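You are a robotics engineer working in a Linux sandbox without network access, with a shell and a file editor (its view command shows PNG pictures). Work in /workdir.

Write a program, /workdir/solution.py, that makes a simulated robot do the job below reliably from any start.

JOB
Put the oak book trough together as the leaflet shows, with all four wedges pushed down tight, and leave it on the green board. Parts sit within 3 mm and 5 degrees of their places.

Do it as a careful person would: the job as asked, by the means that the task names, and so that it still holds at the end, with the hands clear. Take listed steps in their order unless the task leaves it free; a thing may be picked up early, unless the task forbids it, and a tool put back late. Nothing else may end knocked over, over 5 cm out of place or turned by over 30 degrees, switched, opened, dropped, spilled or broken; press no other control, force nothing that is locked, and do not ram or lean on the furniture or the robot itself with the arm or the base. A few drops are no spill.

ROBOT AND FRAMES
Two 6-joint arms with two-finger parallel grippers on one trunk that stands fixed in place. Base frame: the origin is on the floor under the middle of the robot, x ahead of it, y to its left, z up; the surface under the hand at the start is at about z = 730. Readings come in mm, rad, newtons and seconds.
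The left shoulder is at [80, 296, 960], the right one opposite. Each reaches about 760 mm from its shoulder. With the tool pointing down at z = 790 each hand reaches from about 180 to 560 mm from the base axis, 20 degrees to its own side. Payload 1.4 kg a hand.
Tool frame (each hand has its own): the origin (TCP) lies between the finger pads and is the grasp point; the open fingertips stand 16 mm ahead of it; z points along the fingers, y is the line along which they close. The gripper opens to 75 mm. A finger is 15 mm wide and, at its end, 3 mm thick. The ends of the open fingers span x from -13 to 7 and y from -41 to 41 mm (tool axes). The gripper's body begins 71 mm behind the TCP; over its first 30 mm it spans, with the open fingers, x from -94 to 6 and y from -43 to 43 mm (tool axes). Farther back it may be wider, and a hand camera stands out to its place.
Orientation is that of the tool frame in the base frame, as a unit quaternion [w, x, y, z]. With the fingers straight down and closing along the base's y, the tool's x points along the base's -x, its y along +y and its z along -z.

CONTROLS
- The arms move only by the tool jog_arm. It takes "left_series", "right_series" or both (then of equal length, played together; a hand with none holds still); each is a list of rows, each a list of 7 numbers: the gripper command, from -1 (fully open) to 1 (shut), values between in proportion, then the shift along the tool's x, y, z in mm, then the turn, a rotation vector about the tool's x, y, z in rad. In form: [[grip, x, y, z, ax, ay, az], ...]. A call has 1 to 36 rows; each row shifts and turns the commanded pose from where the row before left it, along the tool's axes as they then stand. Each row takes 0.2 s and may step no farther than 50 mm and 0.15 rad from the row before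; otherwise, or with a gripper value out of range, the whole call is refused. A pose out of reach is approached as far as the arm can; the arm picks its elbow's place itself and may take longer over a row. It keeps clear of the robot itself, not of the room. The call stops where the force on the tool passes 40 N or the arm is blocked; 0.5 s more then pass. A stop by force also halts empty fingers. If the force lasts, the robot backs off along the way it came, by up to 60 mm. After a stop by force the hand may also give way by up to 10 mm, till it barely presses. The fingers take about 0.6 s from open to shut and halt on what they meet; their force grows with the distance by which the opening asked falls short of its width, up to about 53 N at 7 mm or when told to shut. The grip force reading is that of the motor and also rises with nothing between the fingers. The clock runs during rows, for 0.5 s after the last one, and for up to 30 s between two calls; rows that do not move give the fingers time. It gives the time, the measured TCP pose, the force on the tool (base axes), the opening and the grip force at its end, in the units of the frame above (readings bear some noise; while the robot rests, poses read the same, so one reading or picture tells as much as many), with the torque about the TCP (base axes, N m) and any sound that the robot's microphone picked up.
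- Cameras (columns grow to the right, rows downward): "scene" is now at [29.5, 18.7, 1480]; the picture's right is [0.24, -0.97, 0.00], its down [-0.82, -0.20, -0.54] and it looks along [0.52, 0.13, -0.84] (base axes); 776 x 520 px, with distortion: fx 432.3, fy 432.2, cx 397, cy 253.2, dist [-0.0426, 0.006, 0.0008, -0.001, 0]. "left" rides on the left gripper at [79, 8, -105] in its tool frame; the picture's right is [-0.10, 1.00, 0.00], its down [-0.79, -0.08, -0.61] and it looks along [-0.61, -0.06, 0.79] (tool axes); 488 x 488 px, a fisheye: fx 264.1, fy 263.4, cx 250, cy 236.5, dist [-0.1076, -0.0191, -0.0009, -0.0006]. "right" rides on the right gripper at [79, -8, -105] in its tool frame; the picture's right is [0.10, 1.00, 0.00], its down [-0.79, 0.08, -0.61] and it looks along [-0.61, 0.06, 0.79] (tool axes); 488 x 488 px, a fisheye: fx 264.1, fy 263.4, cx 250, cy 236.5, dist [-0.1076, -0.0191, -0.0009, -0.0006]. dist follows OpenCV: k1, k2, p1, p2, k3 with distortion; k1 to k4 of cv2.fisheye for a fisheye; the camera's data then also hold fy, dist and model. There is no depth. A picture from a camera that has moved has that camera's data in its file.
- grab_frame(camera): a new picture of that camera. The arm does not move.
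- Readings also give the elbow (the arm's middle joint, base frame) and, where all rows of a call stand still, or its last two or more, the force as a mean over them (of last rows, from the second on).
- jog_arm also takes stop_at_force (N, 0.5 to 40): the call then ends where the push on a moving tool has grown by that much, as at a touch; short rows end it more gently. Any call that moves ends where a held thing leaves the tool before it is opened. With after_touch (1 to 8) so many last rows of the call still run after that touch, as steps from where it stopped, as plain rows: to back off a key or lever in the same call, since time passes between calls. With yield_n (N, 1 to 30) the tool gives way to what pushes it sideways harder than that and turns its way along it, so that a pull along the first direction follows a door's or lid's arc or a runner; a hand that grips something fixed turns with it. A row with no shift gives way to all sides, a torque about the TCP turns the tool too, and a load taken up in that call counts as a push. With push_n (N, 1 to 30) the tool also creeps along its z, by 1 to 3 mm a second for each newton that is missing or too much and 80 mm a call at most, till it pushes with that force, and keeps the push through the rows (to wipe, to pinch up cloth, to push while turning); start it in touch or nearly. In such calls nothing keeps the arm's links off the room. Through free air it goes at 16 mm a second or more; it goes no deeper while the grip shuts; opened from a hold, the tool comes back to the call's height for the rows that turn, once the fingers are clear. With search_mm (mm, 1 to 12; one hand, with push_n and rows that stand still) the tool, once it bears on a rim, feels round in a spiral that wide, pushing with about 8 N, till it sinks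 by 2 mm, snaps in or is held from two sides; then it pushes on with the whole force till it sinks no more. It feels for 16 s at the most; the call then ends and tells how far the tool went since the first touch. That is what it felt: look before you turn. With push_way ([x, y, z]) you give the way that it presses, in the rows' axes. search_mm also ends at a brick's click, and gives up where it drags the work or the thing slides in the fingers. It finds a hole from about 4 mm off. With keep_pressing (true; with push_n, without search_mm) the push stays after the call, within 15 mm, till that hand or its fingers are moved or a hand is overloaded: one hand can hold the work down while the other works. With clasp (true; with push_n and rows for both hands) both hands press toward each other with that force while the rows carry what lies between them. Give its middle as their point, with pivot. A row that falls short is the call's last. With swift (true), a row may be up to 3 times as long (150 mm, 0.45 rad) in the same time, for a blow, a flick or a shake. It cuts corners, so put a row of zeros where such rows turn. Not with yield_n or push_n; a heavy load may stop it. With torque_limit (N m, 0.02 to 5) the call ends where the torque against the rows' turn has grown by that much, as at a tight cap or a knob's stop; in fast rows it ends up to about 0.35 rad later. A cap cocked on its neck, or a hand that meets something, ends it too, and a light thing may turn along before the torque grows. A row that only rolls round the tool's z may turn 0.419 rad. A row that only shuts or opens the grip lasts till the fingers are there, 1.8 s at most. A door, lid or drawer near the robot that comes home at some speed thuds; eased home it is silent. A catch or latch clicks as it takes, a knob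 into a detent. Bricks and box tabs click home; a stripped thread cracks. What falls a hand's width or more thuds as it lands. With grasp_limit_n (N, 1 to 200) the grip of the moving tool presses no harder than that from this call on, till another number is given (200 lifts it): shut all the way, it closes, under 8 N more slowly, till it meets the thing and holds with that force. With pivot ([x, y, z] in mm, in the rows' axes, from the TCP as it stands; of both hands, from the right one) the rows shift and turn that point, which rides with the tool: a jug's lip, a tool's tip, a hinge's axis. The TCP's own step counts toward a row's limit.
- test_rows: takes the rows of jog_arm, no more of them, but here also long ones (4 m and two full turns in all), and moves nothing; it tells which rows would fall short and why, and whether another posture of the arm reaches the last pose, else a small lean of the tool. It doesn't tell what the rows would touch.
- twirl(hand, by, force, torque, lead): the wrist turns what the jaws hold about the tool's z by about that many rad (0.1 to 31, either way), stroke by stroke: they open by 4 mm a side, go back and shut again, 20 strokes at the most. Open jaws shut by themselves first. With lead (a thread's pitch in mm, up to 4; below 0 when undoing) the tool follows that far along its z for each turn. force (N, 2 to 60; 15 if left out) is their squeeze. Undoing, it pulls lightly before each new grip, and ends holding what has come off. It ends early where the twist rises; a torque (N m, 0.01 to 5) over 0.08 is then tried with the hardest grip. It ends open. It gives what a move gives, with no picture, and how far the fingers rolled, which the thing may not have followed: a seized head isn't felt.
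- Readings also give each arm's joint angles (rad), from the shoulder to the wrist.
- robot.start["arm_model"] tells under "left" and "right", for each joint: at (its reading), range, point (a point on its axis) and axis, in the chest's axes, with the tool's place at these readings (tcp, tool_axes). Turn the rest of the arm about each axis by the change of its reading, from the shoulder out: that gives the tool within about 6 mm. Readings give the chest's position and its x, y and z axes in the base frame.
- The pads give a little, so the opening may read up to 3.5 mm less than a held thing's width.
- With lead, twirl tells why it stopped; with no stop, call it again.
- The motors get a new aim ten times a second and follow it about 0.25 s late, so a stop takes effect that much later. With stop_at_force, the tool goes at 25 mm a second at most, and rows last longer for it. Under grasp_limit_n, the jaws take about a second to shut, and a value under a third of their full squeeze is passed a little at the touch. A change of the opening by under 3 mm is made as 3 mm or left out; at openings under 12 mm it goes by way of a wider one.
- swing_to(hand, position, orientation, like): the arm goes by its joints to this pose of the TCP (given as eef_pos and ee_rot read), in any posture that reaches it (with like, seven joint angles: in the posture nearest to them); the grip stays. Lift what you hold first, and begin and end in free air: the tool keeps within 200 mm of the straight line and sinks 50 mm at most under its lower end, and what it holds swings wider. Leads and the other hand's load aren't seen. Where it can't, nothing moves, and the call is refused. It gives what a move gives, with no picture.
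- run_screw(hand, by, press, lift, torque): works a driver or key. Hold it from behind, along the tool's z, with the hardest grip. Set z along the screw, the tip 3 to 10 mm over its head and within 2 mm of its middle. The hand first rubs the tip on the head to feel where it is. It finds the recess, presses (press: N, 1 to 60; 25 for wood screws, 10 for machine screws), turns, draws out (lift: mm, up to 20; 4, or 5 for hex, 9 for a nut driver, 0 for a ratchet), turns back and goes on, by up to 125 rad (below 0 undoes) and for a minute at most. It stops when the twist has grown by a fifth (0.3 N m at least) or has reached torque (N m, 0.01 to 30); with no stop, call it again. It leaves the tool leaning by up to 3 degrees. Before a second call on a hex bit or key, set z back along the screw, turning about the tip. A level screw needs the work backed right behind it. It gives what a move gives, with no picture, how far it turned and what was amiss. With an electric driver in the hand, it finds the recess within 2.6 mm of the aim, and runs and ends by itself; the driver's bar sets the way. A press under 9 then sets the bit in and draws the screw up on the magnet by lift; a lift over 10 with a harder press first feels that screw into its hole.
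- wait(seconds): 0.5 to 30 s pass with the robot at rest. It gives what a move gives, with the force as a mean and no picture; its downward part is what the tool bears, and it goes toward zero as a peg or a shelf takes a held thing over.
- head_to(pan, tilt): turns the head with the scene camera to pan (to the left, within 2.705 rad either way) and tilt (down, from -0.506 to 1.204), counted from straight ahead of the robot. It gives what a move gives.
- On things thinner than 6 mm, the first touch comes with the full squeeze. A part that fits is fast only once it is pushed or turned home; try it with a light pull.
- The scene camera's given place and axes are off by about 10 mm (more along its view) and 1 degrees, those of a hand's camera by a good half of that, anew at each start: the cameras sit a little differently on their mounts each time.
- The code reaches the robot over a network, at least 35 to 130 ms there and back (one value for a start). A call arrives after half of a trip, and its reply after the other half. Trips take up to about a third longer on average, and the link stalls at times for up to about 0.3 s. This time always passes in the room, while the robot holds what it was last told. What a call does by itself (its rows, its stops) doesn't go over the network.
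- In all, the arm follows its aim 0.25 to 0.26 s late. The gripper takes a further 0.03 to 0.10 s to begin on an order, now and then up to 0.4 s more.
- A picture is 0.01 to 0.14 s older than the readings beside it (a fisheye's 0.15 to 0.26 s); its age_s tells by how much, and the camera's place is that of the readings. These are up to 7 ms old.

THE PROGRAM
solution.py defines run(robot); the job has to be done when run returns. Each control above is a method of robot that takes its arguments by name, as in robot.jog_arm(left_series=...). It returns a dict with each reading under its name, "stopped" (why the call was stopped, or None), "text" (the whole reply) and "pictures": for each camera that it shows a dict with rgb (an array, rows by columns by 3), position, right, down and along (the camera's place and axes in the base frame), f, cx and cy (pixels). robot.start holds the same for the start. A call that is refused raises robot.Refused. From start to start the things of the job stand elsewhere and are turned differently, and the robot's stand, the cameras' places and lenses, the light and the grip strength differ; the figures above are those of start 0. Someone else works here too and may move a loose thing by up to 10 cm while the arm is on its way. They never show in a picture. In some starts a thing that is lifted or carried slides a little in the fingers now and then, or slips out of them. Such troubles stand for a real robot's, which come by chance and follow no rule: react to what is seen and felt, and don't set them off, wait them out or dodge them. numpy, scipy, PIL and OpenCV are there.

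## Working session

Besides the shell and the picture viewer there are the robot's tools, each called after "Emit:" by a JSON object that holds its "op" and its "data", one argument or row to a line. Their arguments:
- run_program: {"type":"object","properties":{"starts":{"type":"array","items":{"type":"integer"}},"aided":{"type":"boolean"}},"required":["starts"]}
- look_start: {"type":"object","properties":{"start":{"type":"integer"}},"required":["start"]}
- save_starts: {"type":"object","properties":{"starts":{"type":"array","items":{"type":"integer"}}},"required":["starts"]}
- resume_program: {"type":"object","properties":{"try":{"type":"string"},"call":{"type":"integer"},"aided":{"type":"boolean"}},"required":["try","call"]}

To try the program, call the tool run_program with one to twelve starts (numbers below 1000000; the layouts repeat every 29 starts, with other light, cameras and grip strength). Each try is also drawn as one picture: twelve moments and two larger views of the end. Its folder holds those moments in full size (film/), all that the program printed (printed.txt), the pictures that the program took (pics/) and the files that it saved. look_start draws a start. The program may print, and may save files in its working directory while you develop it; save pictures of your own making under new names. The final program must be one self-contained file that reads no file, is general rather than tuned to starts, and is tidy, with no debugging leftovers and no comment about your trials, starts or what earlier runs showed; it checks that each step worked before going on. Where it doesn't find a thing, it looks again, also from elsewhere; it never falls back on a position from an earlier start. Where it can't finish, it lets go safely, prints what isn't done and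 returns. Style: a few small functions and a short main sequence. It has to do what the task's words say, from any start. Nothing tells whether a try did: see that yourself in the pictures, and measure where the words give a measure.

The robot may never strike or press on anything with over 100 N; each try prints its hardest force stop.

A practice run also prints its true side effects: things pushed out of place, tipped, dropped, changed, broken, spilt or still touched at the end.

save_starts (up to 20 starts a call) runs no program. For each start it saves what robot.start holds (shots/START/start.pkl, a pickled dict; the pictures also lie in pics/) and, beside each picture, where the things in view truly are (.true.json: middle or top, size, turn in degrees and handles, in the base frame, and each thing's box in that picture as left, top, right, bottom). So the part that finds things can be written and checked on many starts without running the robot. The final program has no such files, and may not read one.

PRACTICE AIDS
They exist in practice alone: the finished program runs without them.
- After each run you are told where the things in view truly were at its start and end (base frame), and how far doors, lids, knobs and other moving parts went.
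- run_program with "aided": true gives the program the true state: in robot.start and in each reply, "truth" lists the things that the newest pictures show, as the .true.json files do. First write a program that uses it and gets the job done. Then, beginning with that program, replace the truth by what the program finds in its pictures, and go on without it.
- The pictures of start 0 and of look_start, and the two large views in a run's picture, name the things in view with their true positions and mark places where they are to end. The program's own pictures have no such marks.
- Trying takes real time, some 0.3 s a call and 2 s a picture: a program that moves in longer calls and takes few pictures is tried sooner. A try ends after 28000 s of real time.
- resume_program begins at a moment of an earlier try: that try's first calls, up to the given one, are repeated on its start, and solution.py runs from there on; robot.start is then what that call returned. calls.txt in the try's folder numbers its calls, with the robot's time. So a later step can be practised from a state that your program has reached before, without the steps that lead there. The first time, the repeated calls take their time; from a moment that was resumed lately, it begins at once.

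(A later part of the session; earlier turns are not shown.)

```bash
cd /workdir; ls; wc -l src/*; cat src/a_geom.py src/b_kit.py src/c_see.py
```

```text
dev
pics
runs
shots
solution.py
src
start0
  134 src/a_geom.py
   71 src/b_kit.py
  221 src/c_see.py
   39 src/d_kin.py
  234 src/e_hand.py
  153 src/f_bench.py
  131 src/f_find.py
  172 src/g_move.py
  267 src/h_grip.py
  190 src/i_join.py
  161 src/j_wedge.py
   84 src/z_main.py
 1857 total
import collections
import contextlib
import functools
import itertools

import cv2
import numpy as np
from scipy.spatial import ConvexHull
from scipy.spatial.distance import cdist
from scipy.spatial.transform import Rotation

# ---------------------------------------------------------------- poses (4 x 4, mm)

X, Y, Z = np.eye(3)
norm = np.linalg.norm


def pose(at=(0, 0, 0), turn=(0, 0, 0)):
    """A pose from a position and a rotation vector (rad) or matrix."""
    T = np.eye(4)
    T[:3, :3] = turn if np.ndim(turn) == 2 else Rotation.from_rotvec(turn).as_matrix()
    T[:3, 3] = at
    return T


def shift(x=0.0, y=0.0, z=0.0):
    return pose((x, y, z))


def spin(axis, degrees):
    return pose(turn=axis * np.radians(degrees))


def inv(T):
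    return pose(-T[:3, :3].T @ T[:3, 3], T[:3, :3].T)


def apply(T, points):
    return np.asarray(points, float) @ T[:3, :3].T + T[:3, 3]


def rotvec(T):
    return Rotation.from_matrix(T[:3, :3]).as_rotvec()


def gap(A, B):
    """Shift and turn (base axes) that take pose A to pose B."""
    return np.r_[B[:3, 3] - A[:3, 3], rotvec(B @ inv(A))]


def moved(T, step):
    """Pose T shifted and turned about its own origin (base axes)."""
    return pose(T[:3, 3] + step[:3], pose(turn=step[3:])[:3, :3] @ T[:3, :3])


def lever(arm):
    """Turns a small motion about one point into the same motion about a point `arm` from it."""
    return np.block([[np.eye(3), np.cross(np.eye(3), arm).T], [np.zeros((3, 3)), np.eye(3)]])


def between(A, B, step):
    """Poses along the straight way from A to B, about `step` mm apart."""
    change = gap(A, B)
    count = int(max(norm(change[:3]), 300 * norm(change[3:])) / step) + 1
    return [moved(A, change * k / count) for k in range(1, count + 1)]


def heading(T):
    return np.degrees(np.arctan2(T[1, 0] - T[0, 1], T[0, 0] + T[1, 1]))


# ---------------------------------------------------------------- shapes


def box(xs, ys, zs):
    return np.array(list(itertools.product(xs, ys, zs)), float)


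def planes(corners):
    return np.unique(ConvexHull(corners).equations.round(6), axis=0)


def span(faces, origin, rays):
    """Where the rays enter and leave a convex body, in ray lengths."""
    slope = rays @ faces[:, :3].T
    slope[np.abs(slope) < 1e-9] = 1e-9
    t = -(faces[:, :3] @ origin + faces[:, 3]) / slope
    return np.where(slope < 0, t, 0).max(1).clip(0), np.where(slope > 0, t, 1e9).min(1)


class Shape:
    """Convex solids less convex holes, with points sampled along their sharp edges."""

    def __init__(self, solids, holes=(), colour="oak", pitch=1.5):
        self.solids, self.holes = [planes(c) for c in solids], [planes(c) for c in holes]
        self.pieces, self.corners, self.colour, self.pitch = solids, np.vstack(solids), colour, pitch
        edges = [self.edges(c, 1) for c in solids] + [self.edges(c, -1) for c in holes]
        self.points, self.along, self.side_a, self.side_b = (np.vstack(e) for e in zip(*edges))

    def contains(self, points, margin=0.0):
        def within(bodies, grow):
            return sum(((points @ f[:, :3].T + f[:, 3] < grow).all(-1) for f in bodies), np.zeros(points.shape[:-1], bool))
        return within(self.solids, margin) & ~within(self.holes, -margin)

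    def distance(self, points):
        return np.min([(points @ f[:, :3].T + f[:, 3]).max(1) for f in self.solids], axis=0)

    def edges(self, corners, sign):
        """Point, direction and both face normals along the outer edges that this piece makes."""
        faces, rows = planes(corners), []
        on = np.abs(corners @ faces[:, :3].T + faces[:, 3]) < 1e-3
        for i, j in itertools.combinations(range(len(corners)), 2):
            shared = faces[on[i] & on[j], :3] * sign
            if len(shared) == 2:
                length = norm(corners[j] - corners[i])
                along, n = (corners[j] - corners[i]) / length, int(length / self.pitch)
                for k in range(n):
                    p = corners[i] + along * length * (k + 0.5) / n
                    rows += [(p, along, shared[0] * s, shared[1] * t) for s, t in ([(1, 1)] if sign > 0 else [(1, -1), (-1, 1)])]
        p, along, a, b = (np.array(c) for c in zip(*rows))
        probes = [self.contains(p + 0.05 * (a * s + b * t)) for s, t in ((-1, -1), (1, -0.9), (-0.9, 1), (1, 1))]
        keep = probes[0] & ~probes[1] & ~probes[2] & ~probes[3]
        return p[keep], along[keep], a[keep], b[keep]

    def first_hit(self, origin, rays):
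        """How far along each ray (in ray lengths) the shape begins."""
        first = np.full(len(rays), np.inf)
        holes = [span(f, origin, rays) for f in self.holes]
        for faces in self.solids:
            near, far = span(faces, origin, rays)
            for enter, leave in holes:
                near = np.where((enter <= near + 1e-4) & (leave > near) & (leave > enter), leave + 1e-4, near)
            first = np.where(near < far, np.minimum(first, near), first)
        return first


# ---------------------------------------------------------------- the kit
# Part axes, as in the finished trough: x to the back, y to the left, z up.

TABLE_Z, BOARD_Z = 730.0, 740.0
SHOULDER, TIP = 110.0, 164.0
ENTRY = TIP - SHOULDER
END_HALF = 9.0
SLOT_Y, SLOT_HALF = (126.2, 142.7), 4.2
MORTISE = {"shelf": (-21.0, 39.2), "rail": (45.2, 105.7)}
TENON = {"shelf": (16.0, 9.0), "rail": (9.0, 12.0)}
BODY = {"shelf": (29.0, 9.0), "rail": (9.0, 22.0)}
WEDGE_LENGTH, TIGHT = 64.0, 45.0
POCKETS = (-60, -20, 20, 60)
WEIGHT = {"shelf": 2.0, "rail": 1.5, "end": 1.8, "block": 1.1, "wedge": 0.05}


def bar_shape(kind):
    (w, h), (a, b) = BODY[kind], TENON[kind]
    tenons = np.vstack([box((-a, a), (1.5 - TIP, TIP - 1.5), (-b, b)), box((1.5 - a, a - 1.5), (-TIP, TIP), (1.5 - b, b - 1.5))])
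    slots = [box((-SLOT_HALF, SLOT_HALF), np.multiply(SLOT_Y, s), (-b, b)) for s in (1, -1)]
    return Shape([box((-w, w), (-SHOULDER, SHOULDER), (-h, h)), tenons], slots)


def end_shape():
    faces = (-END_HALF, END_HALF)
    outline = [(x, y, z) for x, z in ((-70, 0), (70, 0), (70, 125), (60, 135), (0, 135), (-70, 70)) for y in faces]
    holes = [np.vstack([box((-40, 40), faces, [0]), box((-40, 25), faces, [11.3])])]
    for kind, (x, z) in MORTISE.items():
        a, b = np.add(TENON[kind], 0.6)
        holes.append(box((x - a, x + a), faces, (z - b, z + b)))
    return Shape([np.array(outline, float)], holes)


SHAPES = {
    "board": Shape([box((-165, 165), (-380, 380), (-1, 0))], colour="green", pitch=4),
    "shelf": bar_shape("shelf"),
    "rail": bar_shape("rail"),
    "end": end_shape(),
    "block": Shape([box((-85, 85), (-22, 22), (0, 30))], colour="pale"),
    "wedge": Shape([np.vstack([box((-x, x), (-y, y), [z]) for x, y, z in
                               ((3, 4.1, 0), (3.8, 4.85, 0.8), (3.8, 8.35, 63.2), (3, 7.6, WEDGE_LENGTH))])], colour="dark", pitch=1),
}


def seat_of(kind):
    """Where a bar or the right end sits, in the axes of the left end."""
    if kind == "end":
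        return shift(y=-2 * (SHOULDER + END_HALF))
    return shift(MORTISE[kind][0], -SHOULDER - END_HALF, MORTISE[kind][1])


def slot_of(kind, side, depth=TIGHT, short=0.0):
    """A wedge whose tip is so far down its slot, in the axes of a bar that is so far short of home.

    At first its head leans away from the end; lower down its tip keeps away from the mortise's rim."""
    middle, lean = (np.interp(depth, (8, 22, TIGHT), values) for values in ((135.5, 136.6, 135.35), (7, 2, 3.2)))
    return shift(0, side * (middle + short / 2), TENON[kind][1]) @ spin(X, -lean * side) @ shift(z=-depth)


def finger_shape(sign):
    levels = [box((back, 7), (0, sign * thick), [z]) for z, back, thick in
              ((15, -6, 1.3), (-5, -22.5, 4.8), (-14, -28, 6.5), (-37, -43, 16), (-51.5, -57, 22), (-64, -57, 22))]
    return Shape([np.vstack(pair) for pair in zip(levels, levels[1:])], colour="grey")


FINGERS = {sign: finger_shape(sign) for sign in (1, -1)}
PALM = Shape([box((-94, 6), (-43, 43), (-101, -65))], pitch=10)
FINGER_POINTS = np.vstack([box(np.linspace(back, 7, int(-back / 12) + 2), (0, thick), [z]) for z, back, thick in
                           ((16, -7, 3), (6, -15, 4), (-5, -24, 5), (-15, -33, 7), (-26, -44, 12), (-38, -58, 17), (-52, -98, 22))])


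# ---------------------------------------------------------------- seeing

COARSE, FINE = (36, 24), (16, 10, 6, 4, 2.5, 2)


class Thing:
    """Something with a pose: a part, a hand or a camera. It moves with its parent."""

    def __init__(self, name, T, shape=None, parent=None):
        self.name, self.T, self.shape = name, T, shape
        self.parent, self.children = None, []
        self.found, self.in_view, self.handled = 0.0, 0, False
        self.attach(parent, 0, 0)

    def attach(self, parent, mm, degrees, frame=None):
        """From now on it rides on the parent, and may stray by so much along and about the frame's axes, else the base's."""
        if self.parent:
            self.parent.children.remove(self)
        if parent:
            parent.children.append(self)
        self.parent, self.slack = parent, np.r_[np.ones(3) * mm, np.ones(3) * np.radians(degrees)]
        self.pivot = None if frame is None else inv(self.T) @ frame

    def rest(self):
        if self.handled:
            self.attach(None, (3, 3, 0.4), (0.4, 0.4, 1.5))
        else:
            self.attach(None, (1.5, 1.5, 0), (0, 0, 1))

    def freedom(self, scale=1.0):
        frame = pose(self.at) if self.pivot is None else self.T @ self.pivot
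        return lever(self.at - frame[:3, 3]) @ np.kron(np.eye(2), frame[:3, :3]) * self.slack * scale

    def place(self, T):
        motion = T @ inv(self.T)
        for child in self.children:
            child.place(motion @ child.T)
        self.T = pose(T[:3, 3], rotvec(T))

    def lineage(self):
        return [self] + (self.parent.lineage() if self.parent else [])

    def family(self):
        return [self] + [t for child in self.children for t in child.family()]

    @property
    def at(self):
        return self.T[:3, 3]


def camera_pose(picture):
    T = pose(picture["position"], np.column_stack([picture[k] for k in ("right", "down", "along")]))
    return pose(T[:3, 3], rotvec(T))


def cast(rgb):
    return (rgb + 6) / (rgb[1] + 6)


class View:
    """A picture with its camera."""

    def __init__(self, picture, camera):
        self.lens, self.camera = picture, camera
        self.fisheye = picture["model"] == "fisheye"
        self.rgb = cv2.GaussianBlur(picture["rgb"].astype(np.float32), (0, 0), 0.6)
        if self.fisheye:  # the colour cast shows on the gripper's grey body, or else on the room as a whole
            self.rgb *= np.float32(cast(np.median(self.rgb[400:470, 215:285].reshape(-1, 3), axis=0)) ** -0.8)
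        else:
            self.rgb *= np.float32((1.03, 1, 0.93) / cast(self.rgb.mean((0, 1))))

    def project(self, points):
        """Pixels of base-frame points, and whether they fall inside the picture."""
        x, y, z = np.moveaxis(apply(inv(self.camera.T), points), -1, 0)
        k, lens = self.lens["dist"], self.lens
        r = np.hypot(x, y) + 1e-9
        angle = np.arctan2(r, z)
        if self.fisheye:
            scale = angle * np.polyval([k[3], k[2], k[1], k[0], 1], angle ** 2) / r
            u, v = x * scale, y * scale
        else:
            x, y = x / np.maximum(z, 1), y / np.maximum(z, 1)
            r2 = x * x + y * y
            scale = np.polyval([k[4], k[1], k[0], 1], r2)
            u = x * scale + 2 * k[2] * x * y + k[3] * (r2 + 2 * x * x)
            v = y * scale + 2 * k[3] * x * y + k[2] * (r2 + 2 * y * y)
        u, v = lens["cx"] + lens["f"] * u, lens["cy"] + lens["fy"] * v
        rows, columns = self.rgb.shape[:2]
        inside = (angle < 1.03) & (u > 4) & (v > 4) & (u < columns - 5) & (v < rows - 5)
        return np.stack([u, v], -1), inside

    def sample(self, pixels):
        flat = pixels.reshape(len(pixels), -1, 2).astype(np.float32)
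        return cv2.remap(self.rgb, flat, None, cv2.INTER_CUBIC, borderMode=cv2.BORDER_REPLICATE).reshape(pixels.shape[:-1] + (3,)).clip(0)


def likeness(rgb, colour):
    """0 to 1: how well pixels go with a material."""
    red, green, blue = np.moveaxis(np.log(rgb + 6), -1, 0)

    def above(value, level, width):
        return 0.5 + 0.5 * np.tanh((value - level) / width)
    if colour == "green":
        return above(green - red, 0.07, 0.07) * above(2 * green - red - blue, 0.12, 0.06)
    if colour == "oak":
        depth = np.clip((5.75 - green) / 0.75, 0.4, 1)  # bright light washes the colour out
        return above((red - green) / depth, 0.0, 0.07) * above((red - blue) / depth, 0.25, 0.15)
    if colour == "pale":
        return above(red - green, -0.04, 0.05) * above(red, 4.2, 0.3)
    if colour in ("dark", "drab"):
        return above(red - green, 0.1 if colour == "dark" else -0.08, 0.1) * above(-green, -4.5, 0.3)
    return above(-np.abs(red - blue), -0.3, 0.1) * above(-np.abs(red - green), -0.17, 0.06) * above(-green, -4.7, 0.3)


def visible_edges(view, thing, blockers):
    """Indices of the thing's edge points that the camera sees, and which of them lie on its outline."""
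    shape, eye = thing.shape, apply(inv(thing.T), view.camera.at)
    to_eye = eye - shape.points
    distance = norm(to_eye, axis=1)
    a, b = ((side * to_eye).sum(1) / distance for side in (shape.side_a, shape.side_b))
    glare = [0.18 * (side @ thing.T[2, :3] > 0.8) for side in (shape.side_a, shape.side_b)]  # a top seen at a glancing angle shines
    sure = 2.5 / distance  # of a face seen edge-on, either the near or the far edge may make the outline
    outline = (np.maximum(a - glare[0], b - glare[1]) > sure) & (np.minimum(a, b) < -sure)
    crease = (np.minimum(a, b) > 0.2) & ((shape.side_a * shape.side_b).sum(1) < 0.5)
    points = apply(thing.T, shape.points)
    length = shape.pitch * view.lens["f"] / distance * norm(np.cross(shape.along, to_eye), axis=1) / distance
    spaced = np.diff(np.floor(np.cumsum(length) / 3), prepend=-1) > 0
    index = np.flatnonzero((outline | crease) & spaced & view.project(points)[1])
    for T, blocker in blockers:
        local = inv(T)
        origin = apply(local, view.camera.at)
        index = index[blocker.first_hit(origin, apply(local, points[index]) - origin) > 1 - 0.6 / distance[index]]
    return index, outline[index]


def match_edges(view, thing, index, outline, reach):
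    """For each edge point: where it is, its miss in pixels, the miss's change per mm, and a weight."""
    shape, R = thing.shape, thing.T[:3, :3]
    points = apply(thing.T, shape.points[index])
    pixels = view.project(points)[0]
    rate = np.stack([view.project(points + 0.1 * axis)[0] - pixels for axis in (X, Y, Z)], -1) / 0.1
    along = np.einsum("nij,nj->ni", rate, shape.along[index] @ R.T)
    along /= norm(along, axis=1, keepdims=True) + 1e-9
    out = along[:, ::-1] * [1, -1]
    bulge = np.einsum("nij,nj->ni", rate, (shape.side_a[index] + shape.side_b[index]) @ R.T)
    out *= np.where((out * bulge).sum(1) < 0, -1, 1)[:, None]
    steps = np.arange(-reach - 2, reach + 2.1, 0.5)
    line = pixels[:, None] + steps[:, None] * out[:, None]
    profile = sum(view.sample(line + s * along[:, None]) for s in (-1.2, 0, 1.2)) / 3
    slope = norm(profile[:, 5:-3] - profile[:, 3:-5], axis=2)
    like = likeness(profile, shape.colour)
    inner, outer = like[:, :-8], like[:, 8:]
    fits = np.where(outline[:, None], inner * (1 - 0.8 * outer), 0.3 * np.minimum(inner, outer))
    contrast = slope / (norm(profile[:, 4:-4], axis=2) + 30)
    peak = np.zeros(slope.shape, bool)
    peak[:, 1:-1] = (slope[:, 1:-1] >= slope[:, :-2]) & (slope[:, 1:-1] > slope[:, 2:])
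    quality = peak * fits * np.clip((contrast - 0.02) / 0.08, 0, 1)
    best = (quality * np.sqrt(contrast) * np.exp(-0.5 * (steps[4:-4] / (0.7 * reach)) ** 2)).argmax(1).clip(1, slope.shape[1] - 2)
    n = np.arange(len(best))
    left, mid, right = slope[n, best - 1], slope[n, best], slope[n, best + 1]
    miss = steps[4:-4][best] + 0.25 * (left - right) / np.minimum(left - 2 * mid + right, -1e-6)
    rate = np.einsum("ni,nij->nj", out, rate)
    near = np.hypot(1, 0.25 * norm(rate, axis=1))  # close to the lens, the shape's own errors show
    return points, miss.clip(-reach, reach) / near, rate / near[:, None], quality[n, best]


def edge_misses(views, things, freedom, blockers, reach):
    """The edge points' misses, how the free motions change them, their weights, and a count of hits for each thing."""
    solid = [(t.T, t.shape) for t in [*things, *blockers]]
    rows, misses, weights, tally = [np.zeros((0, 6 * len(freedom)))], [[]], [[]], {t: np.zeros(2) for t in things}
    for view, thing in itertools.product(views, things):
        index, outline = visible_edges(view, thing, solid)
        if len(index):
            points, miss, rate, weight = match_edges(view, thing, index, outline, reach)
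            if view.fisheye == views[0].fisheye:
                tally[thing] += ((weight > 0.05) & (np.abs(miss) < 1.3) & outline).sum(), outline.sum()
            signs = {f: (f in thing.lineage()) - (f in view.camera.lineage()) for f in freedom}
            rows.append(np.hstack([s * np.hstack([rate, np.cross(points - f.at, rate)]) @ freedom[f] for f, s in signs.items()]))
            misses.append(miss)
            weights.append(weight)
    return np.vstack(rows), np.concatenate(misses), np.concatenate(weights), tally


def fit(views, things, freedom, blockers=(), reaches=FINE):
    """Moves the things in `freedom` till the edges agree with the pictures.

    Notes on each thing how much of its outline is in view and what share of that was found; gives the share over all."""
    free = list(freedom)
    total = np.zeros(6 * len(free))
    for reach in reaches:
        for _ in range(4):
            J, miss, weight, tally = edge_misses(views, things, freedom, blockers, reach)
            step = np.zeros(len(total))
            for scale in reach * np.array([0.8, 0.5, 0.35, 0.25]):
                w = weight / (1 + ((miss - J @ step) / scale) ** 2) ** 2 / (reach / 2) ** 2
                step = np.linalg.solve(J.T @ (J * w[:, None]) + np.eye(len(step)), J.T @ (w * miss) - total)
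            total += step
            for f, change in zip(free, step.reshape(-1, 6)):
                f.place(moved(f.T, freedom[f] @ change))
            if np.abs(J @ step).max(initial=0) < reach / 4:
                break
    for thing, (found, seen) in tally.items():
        thing.found, thing.in_view = found / max(seen, 1), seen
    found, seen = sum(tally.values())
    return found / max(seen, 1)


def best_fit(views, things, thing, seeds, scale, blockers, passes=(COARSE, FINE), enough=0.85):
    """Fits one thing from several first guesses and keeps the best."""
    results = []
    for seed in seeds:
        thing.place(seed)
        shares = [fit(views, things, {thing: thing.freedom(scale)}, blockers, reaches) for reaches in passes]
        results.append((shares[-1] * min(1, sum(t.in_view for t in things) / 10), thing.T))
        if results[-1][0] > enough:
            break
    share, T = max(results, key=lambda r: r[0])
    thing.place(T)
    return share
```

```bash
cd /workdir; cat src/d_kin.py src/e_hand.py src/f_bench.py src/f_find.py
```

```text
# ---------------------------------------------------------------- the arms' geometry

SIDES = {"left": 1, "right": -1}
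JOINTS = [0, 1, 3, 4, 5, 6]
LOW, HIGH = np.array([-2.58, -1.53, 0.035, -1.53, 0.035, -2.05]), np.array([3.01, 2.05, 3.05, 1.53, 3.1, 2.05])
UPPER_ARM, FOREARM, CRANK, WRIST = 264.0, np.hypot(60, 245), np.arctan2(60, 245), 74.0
WRIST_TO_TCP = np.array([44.0, 0.0, 166.3])


def tool(yaw=0.0, pitch=0.0):
    """Fingers down and closing along y; then swung forward by pitch and round by yaw (degrees)."""
    return spin(Z, yaw) @ spin(Y, 180 - pitch)


def links(side, q):
    """Poses of the elbow, the forearm's end, the wrist and the tool."""
    s = SIDES[side]
    elbow = pose((60, 300 * s, 960), -s * q[0] * Z) @ pose((20, 0, 0), q[1] * Y) @ shift(z=UPPER_ARM)
    forearm = elbow @ pose(turn=(q[2] - CRANK) * Y) @ shift(z=FOREARM)
    wrist = forearm @ pose(turn=(q[3] + CRANK) * Y) @ pose((0, 0, WRIST), s * (np.pi / 2 - q[4]) * X)
    return elbow, forearm, wrist, wrist @ pose(turn=-s * q[5] * Z) @ pose(WRIST_TO_TCP)


def joints_for(side, T):
    """Joint angles for a tool pose, and how far they stay from the arm's limits (below 0: out of reach)."""
    s = SIDES[side]
    x, y, z = apply(T, -WRIST_TO_TCP) - (60, 300 * s, 960)
    azimuth = np.arctan2(y, x)
    R = pose(turn=-azimuth * Z)[:3, :3] @ T[:3, :3]
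    pitch = np.arctan2(R[0, 2], R[2, 2]) % (2 * np.pi)
    ahead, up = np.hypot(x, y) - 20 - WRIST * np.sin(pitch), z - WRIST * np.cos(pitch)
    stretch = (ahead ** 2 + up ** 2 - UPPER_ARM ** 2 - FOREARM ** 2) / (2 * UPPER_ARM * FOREARM)
    bend = np.arccos(np.clip(stretch, -1, 1))
    shoulder = np.arctan2(ahead, up) - np.arctan2(FOREARM * np.sin(bend), UPPER_ARM + FOREARM * np.cos(bend))
    q = np.array([-s * azimuth, shoulder, bend + CRANK, pitch - shoulder - bend - CRANK,
                  np.arccos(-s * R[1, 2]), -s * np.arctan2(R[1, 0], R[1, 1])])
    return q, min((q - LOW).min(), (HIGH - q).min(), 0.98 - stretch)


# ---------------------------------------------------------------- the hands

FRICTION = np.array([7, 23, 18, 10, 14, 9]) * 1e-3
FIRST_LEAD = 1.15 * np.array([FRICTION, FRICTION])
JITTER = np.array([1.2, 3, 3.5, 1.7, 1.3, 1.5]) * 1e-3
STIFFNESS = np.array([80, 80, 80, 10, 10, 10]) * 1e3
SUBSETS = [np.flatnonzero(s) for s in itertools.product((0, 1), repeat=6)][1:]


class Trouble(Exception):
    """A step did not go as it should; `part` is one that has to be found again."""

    def __init__(self, message, part=None):
        super().__init__(message)
        self.part = part


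def read_pose(reply, side):
    w, x, y, z = reply[side + "_ee_rot"]
    return pose(reply[side + "_eef_pos"], Rotation.from_quat([x, y, z, w]).as_matrix())


class Hand(Thing):
    """An arm with its gripper and camera. Its pose is the true one, as far as the pictures have shown it."""

    def __init__(self, robot, side):
        super().__init__(side + " hand", read_pose(robot.start, side))
        self.robot, self.side, self.sign = robot, side, SIDES[side]
        self.attach(None, 6, 2)
        self.other, self.seen_at = None, self.at
        self.camera = Thing(side, camera_pose(robot.start["pictures"][side]))
        self.camera.attach(self, 4.5, 0.5)
        self.fingers = {s: Thing("finger", self.T, FINGERS[s], self) for s in (1, -1)}
        self.palm = Thing("palm", self.T, PALM, self)
        self.aim, self.grip, self.burden, self.unbent = self.T, -1.0, None, None
        self.load, self.hold, self.width, self.standing, self.firm = None, None, 0.0, False, False
        self.lead = FIRST_LEAD.copy()
        self.bias, self.base, self.offsets = np.zeros(12), np.eye(4), np.zeros(6)
        self.doubt = np.diag(np.r_[[0.04] * 6, [12] * 3, [0.03] * 3]) ** 2
        self.update(robot.start)

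    def update(self, reply):
        self.reply, self.opening = reply, reply[self.side + "_opening"]
        self.q = joints_for(self.side, read_pose(reply, self.side))[0]
        self.place(self.pose_at(self.q))
        for s, finger in self.fingers.items():
            finger.place(self.T @ shift(y=s * self.opening / 2))

    def pose_at(self, q):
        return self.base @ links(self.side, q + self.offsets)[-1]

    def joints(self, T):
        q, stretch = joints_for(self.side, inv(self.base) @ T)
        q = q - self.offsets
        return q, min(stretch, joints_for(self.side, links(self.side, q)[-1])[1])

    def jacobian(self, point, q):
        T = self.pose_at(q)
        return lever(point - T[:3, 3]) @ np.column_stack([gap(T, self.pose_at(q + 1e-4 * e)) / 1e-4 for e in np.eye(6)])

    def expect(self):
        """Before a picture: the farther the hand has gone since the last one, the less of what that showed still holds."""
        far, self.seen_at = min(norm(self.at - self.seen_at) / 100, 1), self.at
        if not self.burden:
            self.offsets = self.offsets + (0.1 + 0.3 * far) * (self.bias[:6] - self.offsets)
        self.place(self.pose_at(self.q))
        self.attach(None, 3 + 3 * far, 1 + far)

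    def learn(self, unloaded):
        """Takes in a measured pose: the arm's joint offsets and the lie of its base follow from it."""
        foot = shift(60, 300 * self.sign, 900)
        if unloaded:
            miss = gap(self.base @ links(self.side, self.q + self.bias[:6])[-1], self.T)
            H = np.hstack([self.jacobian(self.at, self.q), lever(self.at - foot[:3, 3])])
            gain = self.doubt @ H.T @ np.linalg.inv(H @ self.doubt @ H.T + np.diag([4.0] * 3 + [0.016] * 3) ** 2)
            self.bias += gain @ miss
            self.doubt -= gain @ H @ self.doubt
            self.base = moved(foot, self.bias[6:]) @ inv(foot)
        self.offsets = joints_for(self.side, inv(self.base) @ self.T)[0] - self.q

    def rows(self, aims):
        """The rows that take the arm's aim through these joint angles."""
        rows = []
        for q in aims:
            for T in between(self.aim, links(self.side, q)[-1], 42):
                step, self.aim = inv(self.aim) @ T, T
                rows.append([self.grip, *step[:3, 3].tolist(), *rotvec(step).tolist()])
        return rows

    def relax(self):
        """Makes the arm's aim the pose where it stands."""
        self.aim = read_pose(self.reply, self.side)
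        with contextlib.suppress(self.robot.Refused):
            self.update(self.robot.swing_to(hand=self.side, position=self.reply[self.side + "_eef_pos"], orientation=self.reply[self.side + "_ee_rot"]))

    def bend(self, q, forces):
        """How far the aim has to lie from joint angles q to put forces (base axes) on points that ride with the tool."""
        T = self.pose_at(q)
        J = self.jacobian(T[:3, 3], q)
        return sum(force @ (lever(apply(T @ inv(self.T), point) - T[:3, 3]) @ J)[:3] for point, force in forces) / STIFFNESS

    def droop(self, q):
        """The bend that bears the load and puts the burden on it. A load that stands on the board is only kept upright."""
        if not self.load:
            return np.zeros(6)
        forces = [(apply(p.T, p.shape.corners.mean(0)), WEIGHT[p.name] * Z) for p in self.load.family()]
        if self.standing:
            forces.append((self.load.at, -Z - sum(force for _, force in forces)))
        if self.burden:
            forces.append((apply(self.T, self.burden[0]), self.burden[1]))
        return self.bend(q, forces)

    def sag(self, q):
        return (self.lead[0] - self.lead[1]) * 0.35 + self.droop(q)

    def aims(self, path):
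        """Aims that take the arm through these joint angles, each joint led by its friction, and let it rest at the last."""
        steps = np.diff([self.q] + list(path), axis=0)
        aims = [q + self.sag(q) + 0.8 * FRICTION * np.tanh(step / 0.002) for q, step in zip(path, steps)]
        return aims + [aims[-1], path[-1] + self.sag(path[-1])]

    def follow(self, path):
        play({self: self.aims(path)})

    def glide(self, T, step=12):
        glide({self: T}, step)

    def nudge(self, T, point, weights):
        """One short pulse toward a nearby pose, on the joints that do it most surely. Gives whether it moved any."""
        J = weights @ self.jacobian(point, self.q)
        miss = weights @ lever(point - self.at) @ gap(self.T, T)
        doubt = 0.1 * np.sum(J ** 2, axis=0)
        options = [(miss @ miss, np.zeros(6))]
        for some in SUBSETS:
            step, part = np.zeros(6), J[:, some]
            step[some] = np.linalg.solve(part.T @ part + np.diag(doubt[some]), part.T @ miss)
            options.append((np.sum((J @ step - miss) ** 2) + doubt @ step ** 2 + np.sum((part * JITTER[some]) ** 2), step))
        step = min(options, key=lambda o: o[0])[1] * 1.1
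        if not step.any():
            return False
        way, before = np.sign(step), self.q
        used = ((way < 0).astype(int), np.arange(6))
        pulse = self.droop(before) + way * self.lead[used] + step + step.clip(-0.008, 0.008)
        play({self: [before + np.where(way == 0, self.sag(before), pulse), before + step + self.sag(before)]})
        went = self.q - before
        short = 0.7 * (np.abs(step) - went * way)
        self.lead[used] += np.abs(way) * np.where(went * way < 0.001, np.maximum(short, 0.002), short).clip(-0.008, 0.008)
        crept = (way == 0) * (went - went.clip(-0.003, 0.003))
        self.lead = (self.lead + np.outer((-1, 1), crept.clip(-0.008, 0.008))).clip(0.3 * FRICTION, 2.5 * FRICTION)
        return True

    def settle(self, T, within, point=None, axes=np.eye(3), tries=8):
        """Nudges till a point that rides with the tool is where pose T has it, within so many mm along the axes and degrees about them."""
        tip = apply(inv(self.T), self.at if point is None else point)
        weights = np.kron(np.diag([1, np.degrees(1)]), axes.T) / np.reshape(within, (-1, 1))
        for _ in range(tries):
            point = apply(self.T, tip)
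            if norm(weights @ lever(point - self.at) @ gap(self.T, T)) < 1 or not self.nudge(T, point, weights):
                break

    def set_opening(self, mm):
        self.grip = float(np.clip(1 - mm / 37.5, -1, 1))
        send({self: [[self.grip, 0, 0, 0, 0, 0, 0]] * 3})

    def balls(self, T, opening):
        """Centres and radii of balls that stand for the gripper, camera, wrist and forearm at a tool pose."""
        elbow, forearm, wrist, _ = (self.base @ P for P in links(self.side, joints_for(self.side, inv(self.base) @ T)[0]))
        camera = apply(inv(self.T) @ self.camera.T, -20 * Z)
        fingers = FINGER_POINTS + [0, opening / 2, 0]
        half = max(43, opening / 2 + 22) - 12
        palm = box(np.linspace(-85, -5, 5), np.linspace(-half, half, 5), (-76, -90))
        groups = [(apply(T, np.vstack([fingers, fingers * [1, -1, 1]])), 0), (apply(T, palm), 13),
                  (apply(T, box([-44], [0], (-115, -140))), 32), (apply(T, [camera]), 19),
                  (apply(T, np.linspace(camera, (-15, 0, -121), 6)), 6), ([wrist[:3, 3]], 44),
                  (np.linspace(forearm[:3, 3], elbow[:3, 3], 6), 42)]
        return np.vstack([g for g, _ in groups]), np.concatenate([np.full(len(g), r) for g, r in groups])


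def send(series):
    """Sends each hand its rows. Both hands are read afterwards, since one may have pushed the other."""
    hand = next(iter(series))
    reply = hand.robot.jog_arm(**{h.side + "_series": rows for h, rows in series.items()})
    hand.update(reply)
    hand.other.update(reply)
    return reply


def play(aims):
    """Takes the aims of one hand or both through joint angles, one every 0.2 s."""
    series = {hand: hand.rows(path) for hand, path in aims.items()}
    count = max(map(len, series.values()))
    for k in range(0, count, 36):
        reply = send({hand: (rows + [[hand.grip, 0, 0, 0, 0, 0, 0]] * (count - len(rows)))[k:k + 36] for hand, rows in series.items()})
        if reply["stopped"] or "out of reach" in reply["text"]:
            for hand in aims:
                hand.relax()
            raise Trouble(f"the arm was stopped: {reply['stopped'] or 'out of reach'}")


def glide(goals, step):
    """Takes one hand or both straight to their goals, so many mm a row."""
    play({hand: hand.aims([hand.joints(P)[0] for P in between(hand.T, T, step)]) for hand, T in goals.items()})


def brace(hands, point, force):
    """From their next move on, the first hand puts a force (base axes) on a point and the second holds against it."""
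    for hand, sign in zip(hands, (1, -1)):
        hand.unbent = hand.unbent if hand.burden else hand.offsets
        hand.burden = apply(inv(hand.T), point), sign * force


def let_up(hands):
    """The hands that are braced stop pressing together, and stay where they are."""
    goals = {hand: hand.T for hand in hands if hand.burden}
    for hand in goals:
        hand.burden, hand.offsets = None, hand.unbent
    if goals:
        glide(goals, 12)


def push(hands, point, force, sway=0.0):
    """The first hand bears on a point with a force for a moment, by bending its soft joints, and the second holds against it.

    With sway, a side force circles round the force's line and grows to so many newtons."""
    def aim(hand, force):
        bend = hand.bend(hand.q, [(point, force)])
        return hand.q + hand.sag(hand.q) + bend + FRICTION * np.tanh(bend / FRICTION)
    way = force / norm(force)
    side = np.cross(way, X) / norm(np.cross(way, X))
    circles = [force + sway * (k + 6) / 23 * apply(spin(way, 60 * k), side) for k in range(18 * bool(sway))]
    for forces in ([force * k / 4 for k in range(1, 5)] + circles + [force] * 2, [force * 0.6, force * 0.3, 0 * force, 0 * force]):
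        play({hand: [aim(hand, sign * f) for f in forces] for hand, sign in zip(hands, (1, -1))})


# ---------------------------------------------------------------- the bench: what is where

NOWHERE = shift(z=-1e4)
# The point that a joined part turns about.
PIVOTS = {"shelf": (0, 119, 0), "rail": (0, 119, 0), "end": (-21, 0, 39), "wedge": (0, 0, 36)}
# For each kind of joint: how far it may stray between two looks, and its lower and upper limits (mm, degrees).
PLAY = {"loose": ((0.2, 1, 0.2, 1, 0.3, 1), (-0.3, -48, -0.3, -4, -2, -4), (0.3, 0, 0.3, 4, 2, 4)),
        "wedged": ((0.2, 0.4, 0.2, 1, 0.3, 0.7), (-0.3, -2, -0.3, -4, -2, -3), (0.3, 0, 0.3, 4, 2, 3)),
        "framed": ((0.2, 0.4, 0.2, 0.1, 0.3, 0.1), (-0.4, -2.5, -0.4, -0.2, -1, -0.2), (0.4, 2.5, 0.4, 0.2, 1, 0.2)),
        "pocket": ((0.1,) * 6, (-0.2,) * 6, (0.2,) * 6),
        "slot": ((0.2, 0.3, 0.4, 0.7, 0.4, 0.5), (-0.4, -1, -2, -4, -2, -3), (0.4, 1.5, 40, 4, 2, 3))}


def misfit(part, target, point=(0, 0, 0)):
    """How far a point of the part is from where the target pose has it, and its turn in degrees, in the target's axes."""
    off = inv(target) @ part.T
    return np.r_[apply(off, point) - point, np.degrees(rotvec(off))]


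def sunk(bar, end, side):
    """How far the bar's tenon on that side (1: left) reaches into or through the end."""
    return END_HALF + side * apply(inv(end.T) @ bar.T, (0, side * TIP, 0))[1]


def share_found(things):
    """What share of these things' outlines the last pictures showed, and how much of them was in view."""
    in_view = sum(t.in_view for t in things)
    return sum(t.found * t.in_view for t in things) / max(in_view, 1), in_view


class Bench:
    """The robot's hands and cameras, the board and the parts."""

    def __init__(self, robot):
        self.robot = robot
        self.left, self.right = self.hands = Hand(robot, "left"), Hand(robot, "right")
        self.left.other, self.right.other = self.right, self.left
        self.head = Thing("head", camera_pose(robot.start["pictures"]["scene"]))
        self.head.attach(None, 0.5, 0.05)
        self.head.camera = Thing("scene", self.head.T, parent=self.head)
        self.board = Thing("board", shift(z=BOARD_Z), SHAPES["board"])
        self.parts = [Thing(name, NOWHERE, SHAPES[name]) for name in ("shelf", "rail", "end", "end", "block")]
        self.shelf, self.rail, *self.ends, self.block = self.parts
        self.bars = self.shelf, self.rail
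        self.wedges = [Thing("wedge", shift(x, 0, 5), SHAPES["wedge"]) for x in POCKETS]
        self.parts += self.wedges
        self.joints = {wedge: (self.block, wedge.T) for wedge in self.wedges}
        self.tight, self.lost, self.views, self.block_home = [], [], [], None
        self.relink()

    def seats(self, part):
        """Where a part can be joined: each host with the part's pose in its axes."""
        if part in self.wedges:
            return [(self.block, shift(x, 0, 5)) for x in POCKETS] + [(bar, slot_of(bar.name, s)) for bar in self.bars for s in (1, -1)]
        if part is self.ends[1]:
            return [(self.shelf, inv(seat_of("shelf")) @ seat_of("end"))]
        return [(self.ends[0], seat_of(part.name))] if part in self.bars else []

    def wedge_in(self, bar, side):
        return next((w for w in self.wedges if self.host(w) is bar and self.joints[w][1][1, 3] * side > 0), None)

    def host(self, part):
        return self.joints.get(part, [None])[0]

    def height(self, wedge):
        """How far a wedge stands above its seat."""
        host, seat = self.joints[wedge]
        return misfit(wedge, host.T @ seat)[2]

    def joint(self, part):
        """A joined part's host, its seat there and its play. Between two standing ends the rail keeps parallel to the shelf."""
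        host, seat = self.joints[part]
        if part in self.wedges:
            return host, seat, PLAY["pocket" if host is self.block else "slot"]
        if part is self.rail and self.ends[1] in self.joints and self.right.load is not self.ends[1]:
            return self.shelf, inv(seat_of("shelf")) @ seat, PLAY["framed"]
        return host, seat, PLAY["wedged" if self.wedge_in(part, 1) in self.tight else "loose"]

    def view(self, camera):
        return View(self.robot.grab_frame(camera=camera.name)["pictures"][camera.name], camera)

    def blockers(self):
        return [t for hand in self.hands for t in (hand.palm, *hand.fingers.values())]

    def relink(self):
        """Hangs each part on what bears it: a hand, a part that it is joined to, or the board."""
        loads = {hand.load: hand for hand in self.hands if hand.load}
        joints = {part: self.joint(part) for part in self.joints}
        for part in self.parts:
            part.attach(None, 0, 0)
        hung = list(loads)
        for root in list(loads) + self.parts:
            if root in loads:
                give = 0.1 if loads[root].firm else 1.5
                root.attach(loads[root], (give, 0.4, give), (0.5, give, 0.5), loads[root].T)
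            elif root in hung:
                continue
            else:
                root.rest()
                hung.append(root)
            chain = [] if root in self.wedges else [root]
            for near in chain:
                for part, (host, seat, (stray, *limits)) in joints.items():
                    far = {part: host, host: part}.get(near)
                    if far and far not in hung:
                        point = PIVOTS[part.name]
                        frame = host.T @ seat @ pose(point)
                        off = misfit(part, host.T @ seat, point).clip(*limits)
                        motion = frame @ pose(off[:3], np.radians(off[3:])) @ inv(part.T @ pose(point))
                        far.place((motion if far is part else inv(motion)) @ far.T)
                        far.attach(near, stray[:3], stray[3:], frame)
                        hung.append(far)
                        chain.append(far)

    def look(self, *eyes):
        """Takes pictures with these hands or the head, and brings their poses and those of the parts in line with them."""
        views = self.views = [self.view(eye.camera) for eye in eyes]
        hands = [hand for hand in self.hands if hand in eyes or hand.load]
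        for hand in hands:
            hand.expect()
        self.relink()
        free = sorted({*eyes, *hands, *self.parts}, key=lambda t: (len(t.lineage()), t.name))

        def restore(state):
            for thing, (T, thing.found, thing.in_view) in state.items():
                thing.place(T)

        def explain(scale, reaches):
            share = fit(views, [self.board] + self.parts, {t: t.freedom(scale) for t in free}, self.blockers(), reaches)
            return share, {t: (t.T, t.found, t.in_view) for t in free}
        before = {t: (t.T, t.found, t.in_view) for t in free}
        share, best = explain(1, FINE)
        if share < 0.85:
            restore(before)
            other_share, other = explain(2.5, COARSE + FINE)
            share, best = (other_share, other) if other_share > share + 0.03 else (share, best)
        restore(best)
        for root, drop in itertools.product([p for p in self.parts if p.parent not in self.parts], (0, 18, 36)):
            found, in_view = share_found(root.family())
            may_slide = root.parent and root not in self.wedges
            if found < 0.7 and in_view > 30 and (may_slide or not (drop or root.parent and root.parent.firm)):  # it may have been pushed, or have slid in the fingers
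                root.place(shift(z=-drop) @ root.T)
                others = [p for p in self.parts if p not in root.family()]
                fit(views, root.family(), {root: root.freedom(8)}, others + self.blockers(), COARSE + FINE)
                other_share, other = explain(1, FINE[2:])
                if other_share > share and (np.array(share_found(root.family())) > (found + 0.15, 0.7 * in_view)).all():
                    share, best = other_share, other
                restore(best)
        for hand in hands:
            hand.learn(share > 0.8 and not hand.load)
        return share


# ---------------------------------------------------------------- finding things with no first guess

LIES = {
    "shelf": [shift(z=9), shift(z=29) @ spin(Y, 90)],
    "rail": [shift(z=22), shift(z=9) @ spin(Y, 90)],
    "end": [np.eye(4), pose((0, 65, 9), X * np.pi / 2), pose((0, -65, 9), -X * np.pi / 2)],
    "block": [np.eye(4)],
    "wedge": [np.eye(4), pose((-32, 0, 3.8), Y * np.pi / 2), *(shift(0, 32 * s, 4.8) @ spin(X, 86.8 * s) for s in (1, -1))],
}
# Where to look, in the board's axes: on it, and beside it clear of its edge's shadow.
REGION = np.vstack([box(range(-160, 161, 4), range(-376, 377, 4), [0]),
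                    *(box(range(-160, 161, 4), side * np.arange(400, 461, 4), [TABLE_Z - BOARD_Z]) for side in (1, -1))])


def flat(T):
    """The pose on the board under pose T, with the same heading."""
    return shift(*T[:2, 3], BOARD_Z) @ spin(Z, heading(T))


def plane_map(view, colour, centre, blockers):
    """How well each spot on the board's plane, 2 mm apart, shows a material; what is known to hide it counts as not."""
    corner = np.array([centre[0] - 400, centre[1] - 700, BOARD_Z])
    spots = corner + 2.0 * np.stack([*np.mgrid[:400, :700], np.zeros((400, 700))], -1)
    pixels, inside = view.project(spots)
    like = (likeness(view.sample(pixels), colour) * inside).astype(np.float32)
    eye = view.camera.at
    for thing in blockers:
        for corners in thing.shape.pieces:
            points = apply(thing.T, corners)
            if points[:, 2].max() < eye[2] - 10:
                shadow = eye + (points - eye) * ((eye[2] - BOARD_Z) / (eye[2] - points[:, 2:]))
                cv2.fillConvexPoly(like, cv2.convexHull(((shadow - corner)[:, 1::-1] / 2).round().astype(np.int32)), 0)
    return cv2.GaussianBlur(like, (0, 0), 0.8), corner


def guesses(view, part, lie, like, corner, region):
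    """The likeliest poses of a part that lies in the given way, by its outline in a plane map."""
    shape, eye = part.shape, view.camera.at
    some, middle = slice(None, None, max(1, len(shape.points) // 110)), apply(lie, shape.corners.mean(0))

    def at(points, values=like):
        shadow = eye[:2] + (points[..., :2] - eye[:2]) * ((eye[2] - BOARD_Z) / (eye[2] - points[..., 2:]))
        cells = ((shadow - corner[:2]) / 2 + 0.5).astype(int)
        return values[cells[..., 0].clip(0, like.shape[0] - 1), cells[..., 1].clip(0, like.shape[1] - 1)]
    places = region + [0, 0, middle[2]]
    places = places[(at(places) > 0.5) & (at(places, cv2.blur(like, (61, 61))) < 0.85)]
    results, widest = [], 180 if part.name in ("end", "wedge") else 90
    for yaw in np.arange(-widest, widest, 600 / np.ptp(shape.corners, axis=0).max()):
        T = spin(Z, yaw) @ pose(-middle) @ lie
        likely = places[at(places[:, None] + 0.8 * apply(T, shape.corners[::2])).mean(1) > 0.6]
        points, a, b = apply(T, shape.points[some]), shape.side_a[some] @ T[:3, :3].T, shape.side_b[some] @ T[:3, :3].T
        outline = ((eye - likely) @ a.T > 0) != ((eye - likely) @ b.T > 0)
        edge = likely[:, None] + points
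        score = ((at(edge - 2.5 * (a + b)) - at(edge + 3.5 * (a + b))) * outline).sum(1) / outline.sum(1)
        results += [(score[k], pose(likely[k]) @ T) for k in np.argsort(-score)[:20]]
    best = []
    for _, T in sorted(results, key=lambda r: -r[0])[:200]:
        if len(best) < 4 and all(np.abs(apply(T, shape.corners) - apply(B, shape.corners)).max() > 15 for B in best):
            best.append(T)
    return best


def search(bench, view, part):
    """Looks for a part where it was or in a seat close by, then round there, then all over. Gives whether it was found."""
    others = [p for p in bench.parts if p not in part.family()]
    known = [p for p in others if p.found > 0.6 or (p in bench.wedges and p.parent in others and p.parent.found > 0.6)] + bench.blockers()
    before, small, region = part.T, part in bench.wedges, apply(bench.board.T, REGION)
    seats = [host.T @ seat @ shift(z=up) for host, seat in bench.seats(part) if small for up in (0, 15)]
    free = [T for T in seats if T[2, 3] > BOARD_Z and all(norm(w.at - T[:3, 3]) > 25 for w in bench.wedges if w in known)]

    def within(mm):
        yield from [before] + [T for T in free if norm((T - before)[:2, 3]) < mm]
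        if mm > 45:
            like, corner = plane_map(view, "drab" if small else part.shape.colour, bench.board.at, known)
            for lie in [inv(flat(before)) @ before] * (part in bench.bars and bool(part.children)) + LIES[part.name]:
                yield from guesses(view, part, lie, like, corner, region[norm(region - before[:3, 3], axis=1) < mm])
    part.rest()
    for mm, least in ((45, 0.65 if small and part in bench.joints else 0.88), (170, 0.76), (np.inf, 0.85 if small else 0.7)):
        part.found = best_fit([view], [part], part, within(mm), 3, known + part.family()[1:], [(6, 4, 3, 2, 2)], enough=0.9)
        if part.found > least:
            part.place(part.T @ spin(Z, 180 * (small and abs(heading(inv(before) @ part.T)) > 90)))
            return True
    part.place(before)
    part.found = 0
    return False


def rejoin(bench):
    """Works out from where the parts are which of them are joined."""
    bench.joints = {}
    for part in bench.parts:
        for host, seat in bench.seats(part):
            _, low, high = PLAY["slot" if part in bench.wedges else "loose"]
            off = misfit(part, host.T @ seat, PIVOTS[part.name])
            if np.abs(off - off.clip(low, high)).max() < 5:
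                bench.joints[part] = host, seat
    bench.tight = [w for w in bench.tight if bench.host(w) in bench.bars]
    bench.relink()


def find_board(bench, view):
    like, corner = plane_map(view, "green", (480, 0), [])
    results = []
    for yaw in range(-30, 31, 2):
        stencil = np.zeros((360, 480), np.float32)
        for grow, value in ((25, -1), (0, 1)):
            corners = apply(spin(Z, yaw), box((-165 - grow, 165 + grow), (-380 - grow, 380 + grow), [0]))
            cv2.fillConvexPoly(stencil, cv2.convexHull((corners[:, 1::-1] / 2 + (240, 180)).astype(np.int32)), value)
        score = cv2.filter2D(like, -1, stencil, borderType=cv2.BORDER_CONSTANT) / (stencil > 0).sum()
        cell = np.unravel_index(score.argmax(), score.shape)
        results.append((score.max(), pose(corner + 2 * np.r_[cell, 0]) @ spin(Z, yaw)))
    score, T = max(results, key=lambda r: r[0])
    bench.board.place(T)
    bench.board.rest()
    freedom = {bench.board: bench.board.freedom(20), bench.head: bench.head.freedom(20)}
    return score > 0.4 and fit([view], [bench.board], freedom, bench.blockers(), (16,) + FINE) > 0.5


def locate_hand(bench, hand):
    """Finds how the camera sits on the gripper from the fingers in its picture, then the hand's true pose from the board and the parts."""
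    view = bench.view(hand.camera)
    seeds = [hand.T @ pose(off) @ inv(hand.T) @ hand.camera.T for off in (0 * X, 7 * X, -7 * X, 7 * Z, -7 * Z, 6 * Y, -6 * Y)]
    if best_fit([view], list(hand.fingers.values()), hand.camera, seeds, 1, [hand.palm], enough=0.92) < 0.6:
        return False
    seeds = [moved(hand.T, np.r_[0, 0, 0, 0.07 * axis]) for axis in (0 * Y, Y, -Y, X, -X, Z, -Z)]
    if best_fit([view], [bench.board] + bench.parts, hand, seeds, 2.5, bench.blockers()) < 0.6:
        return False
    hand.learn(True)
    return True
```

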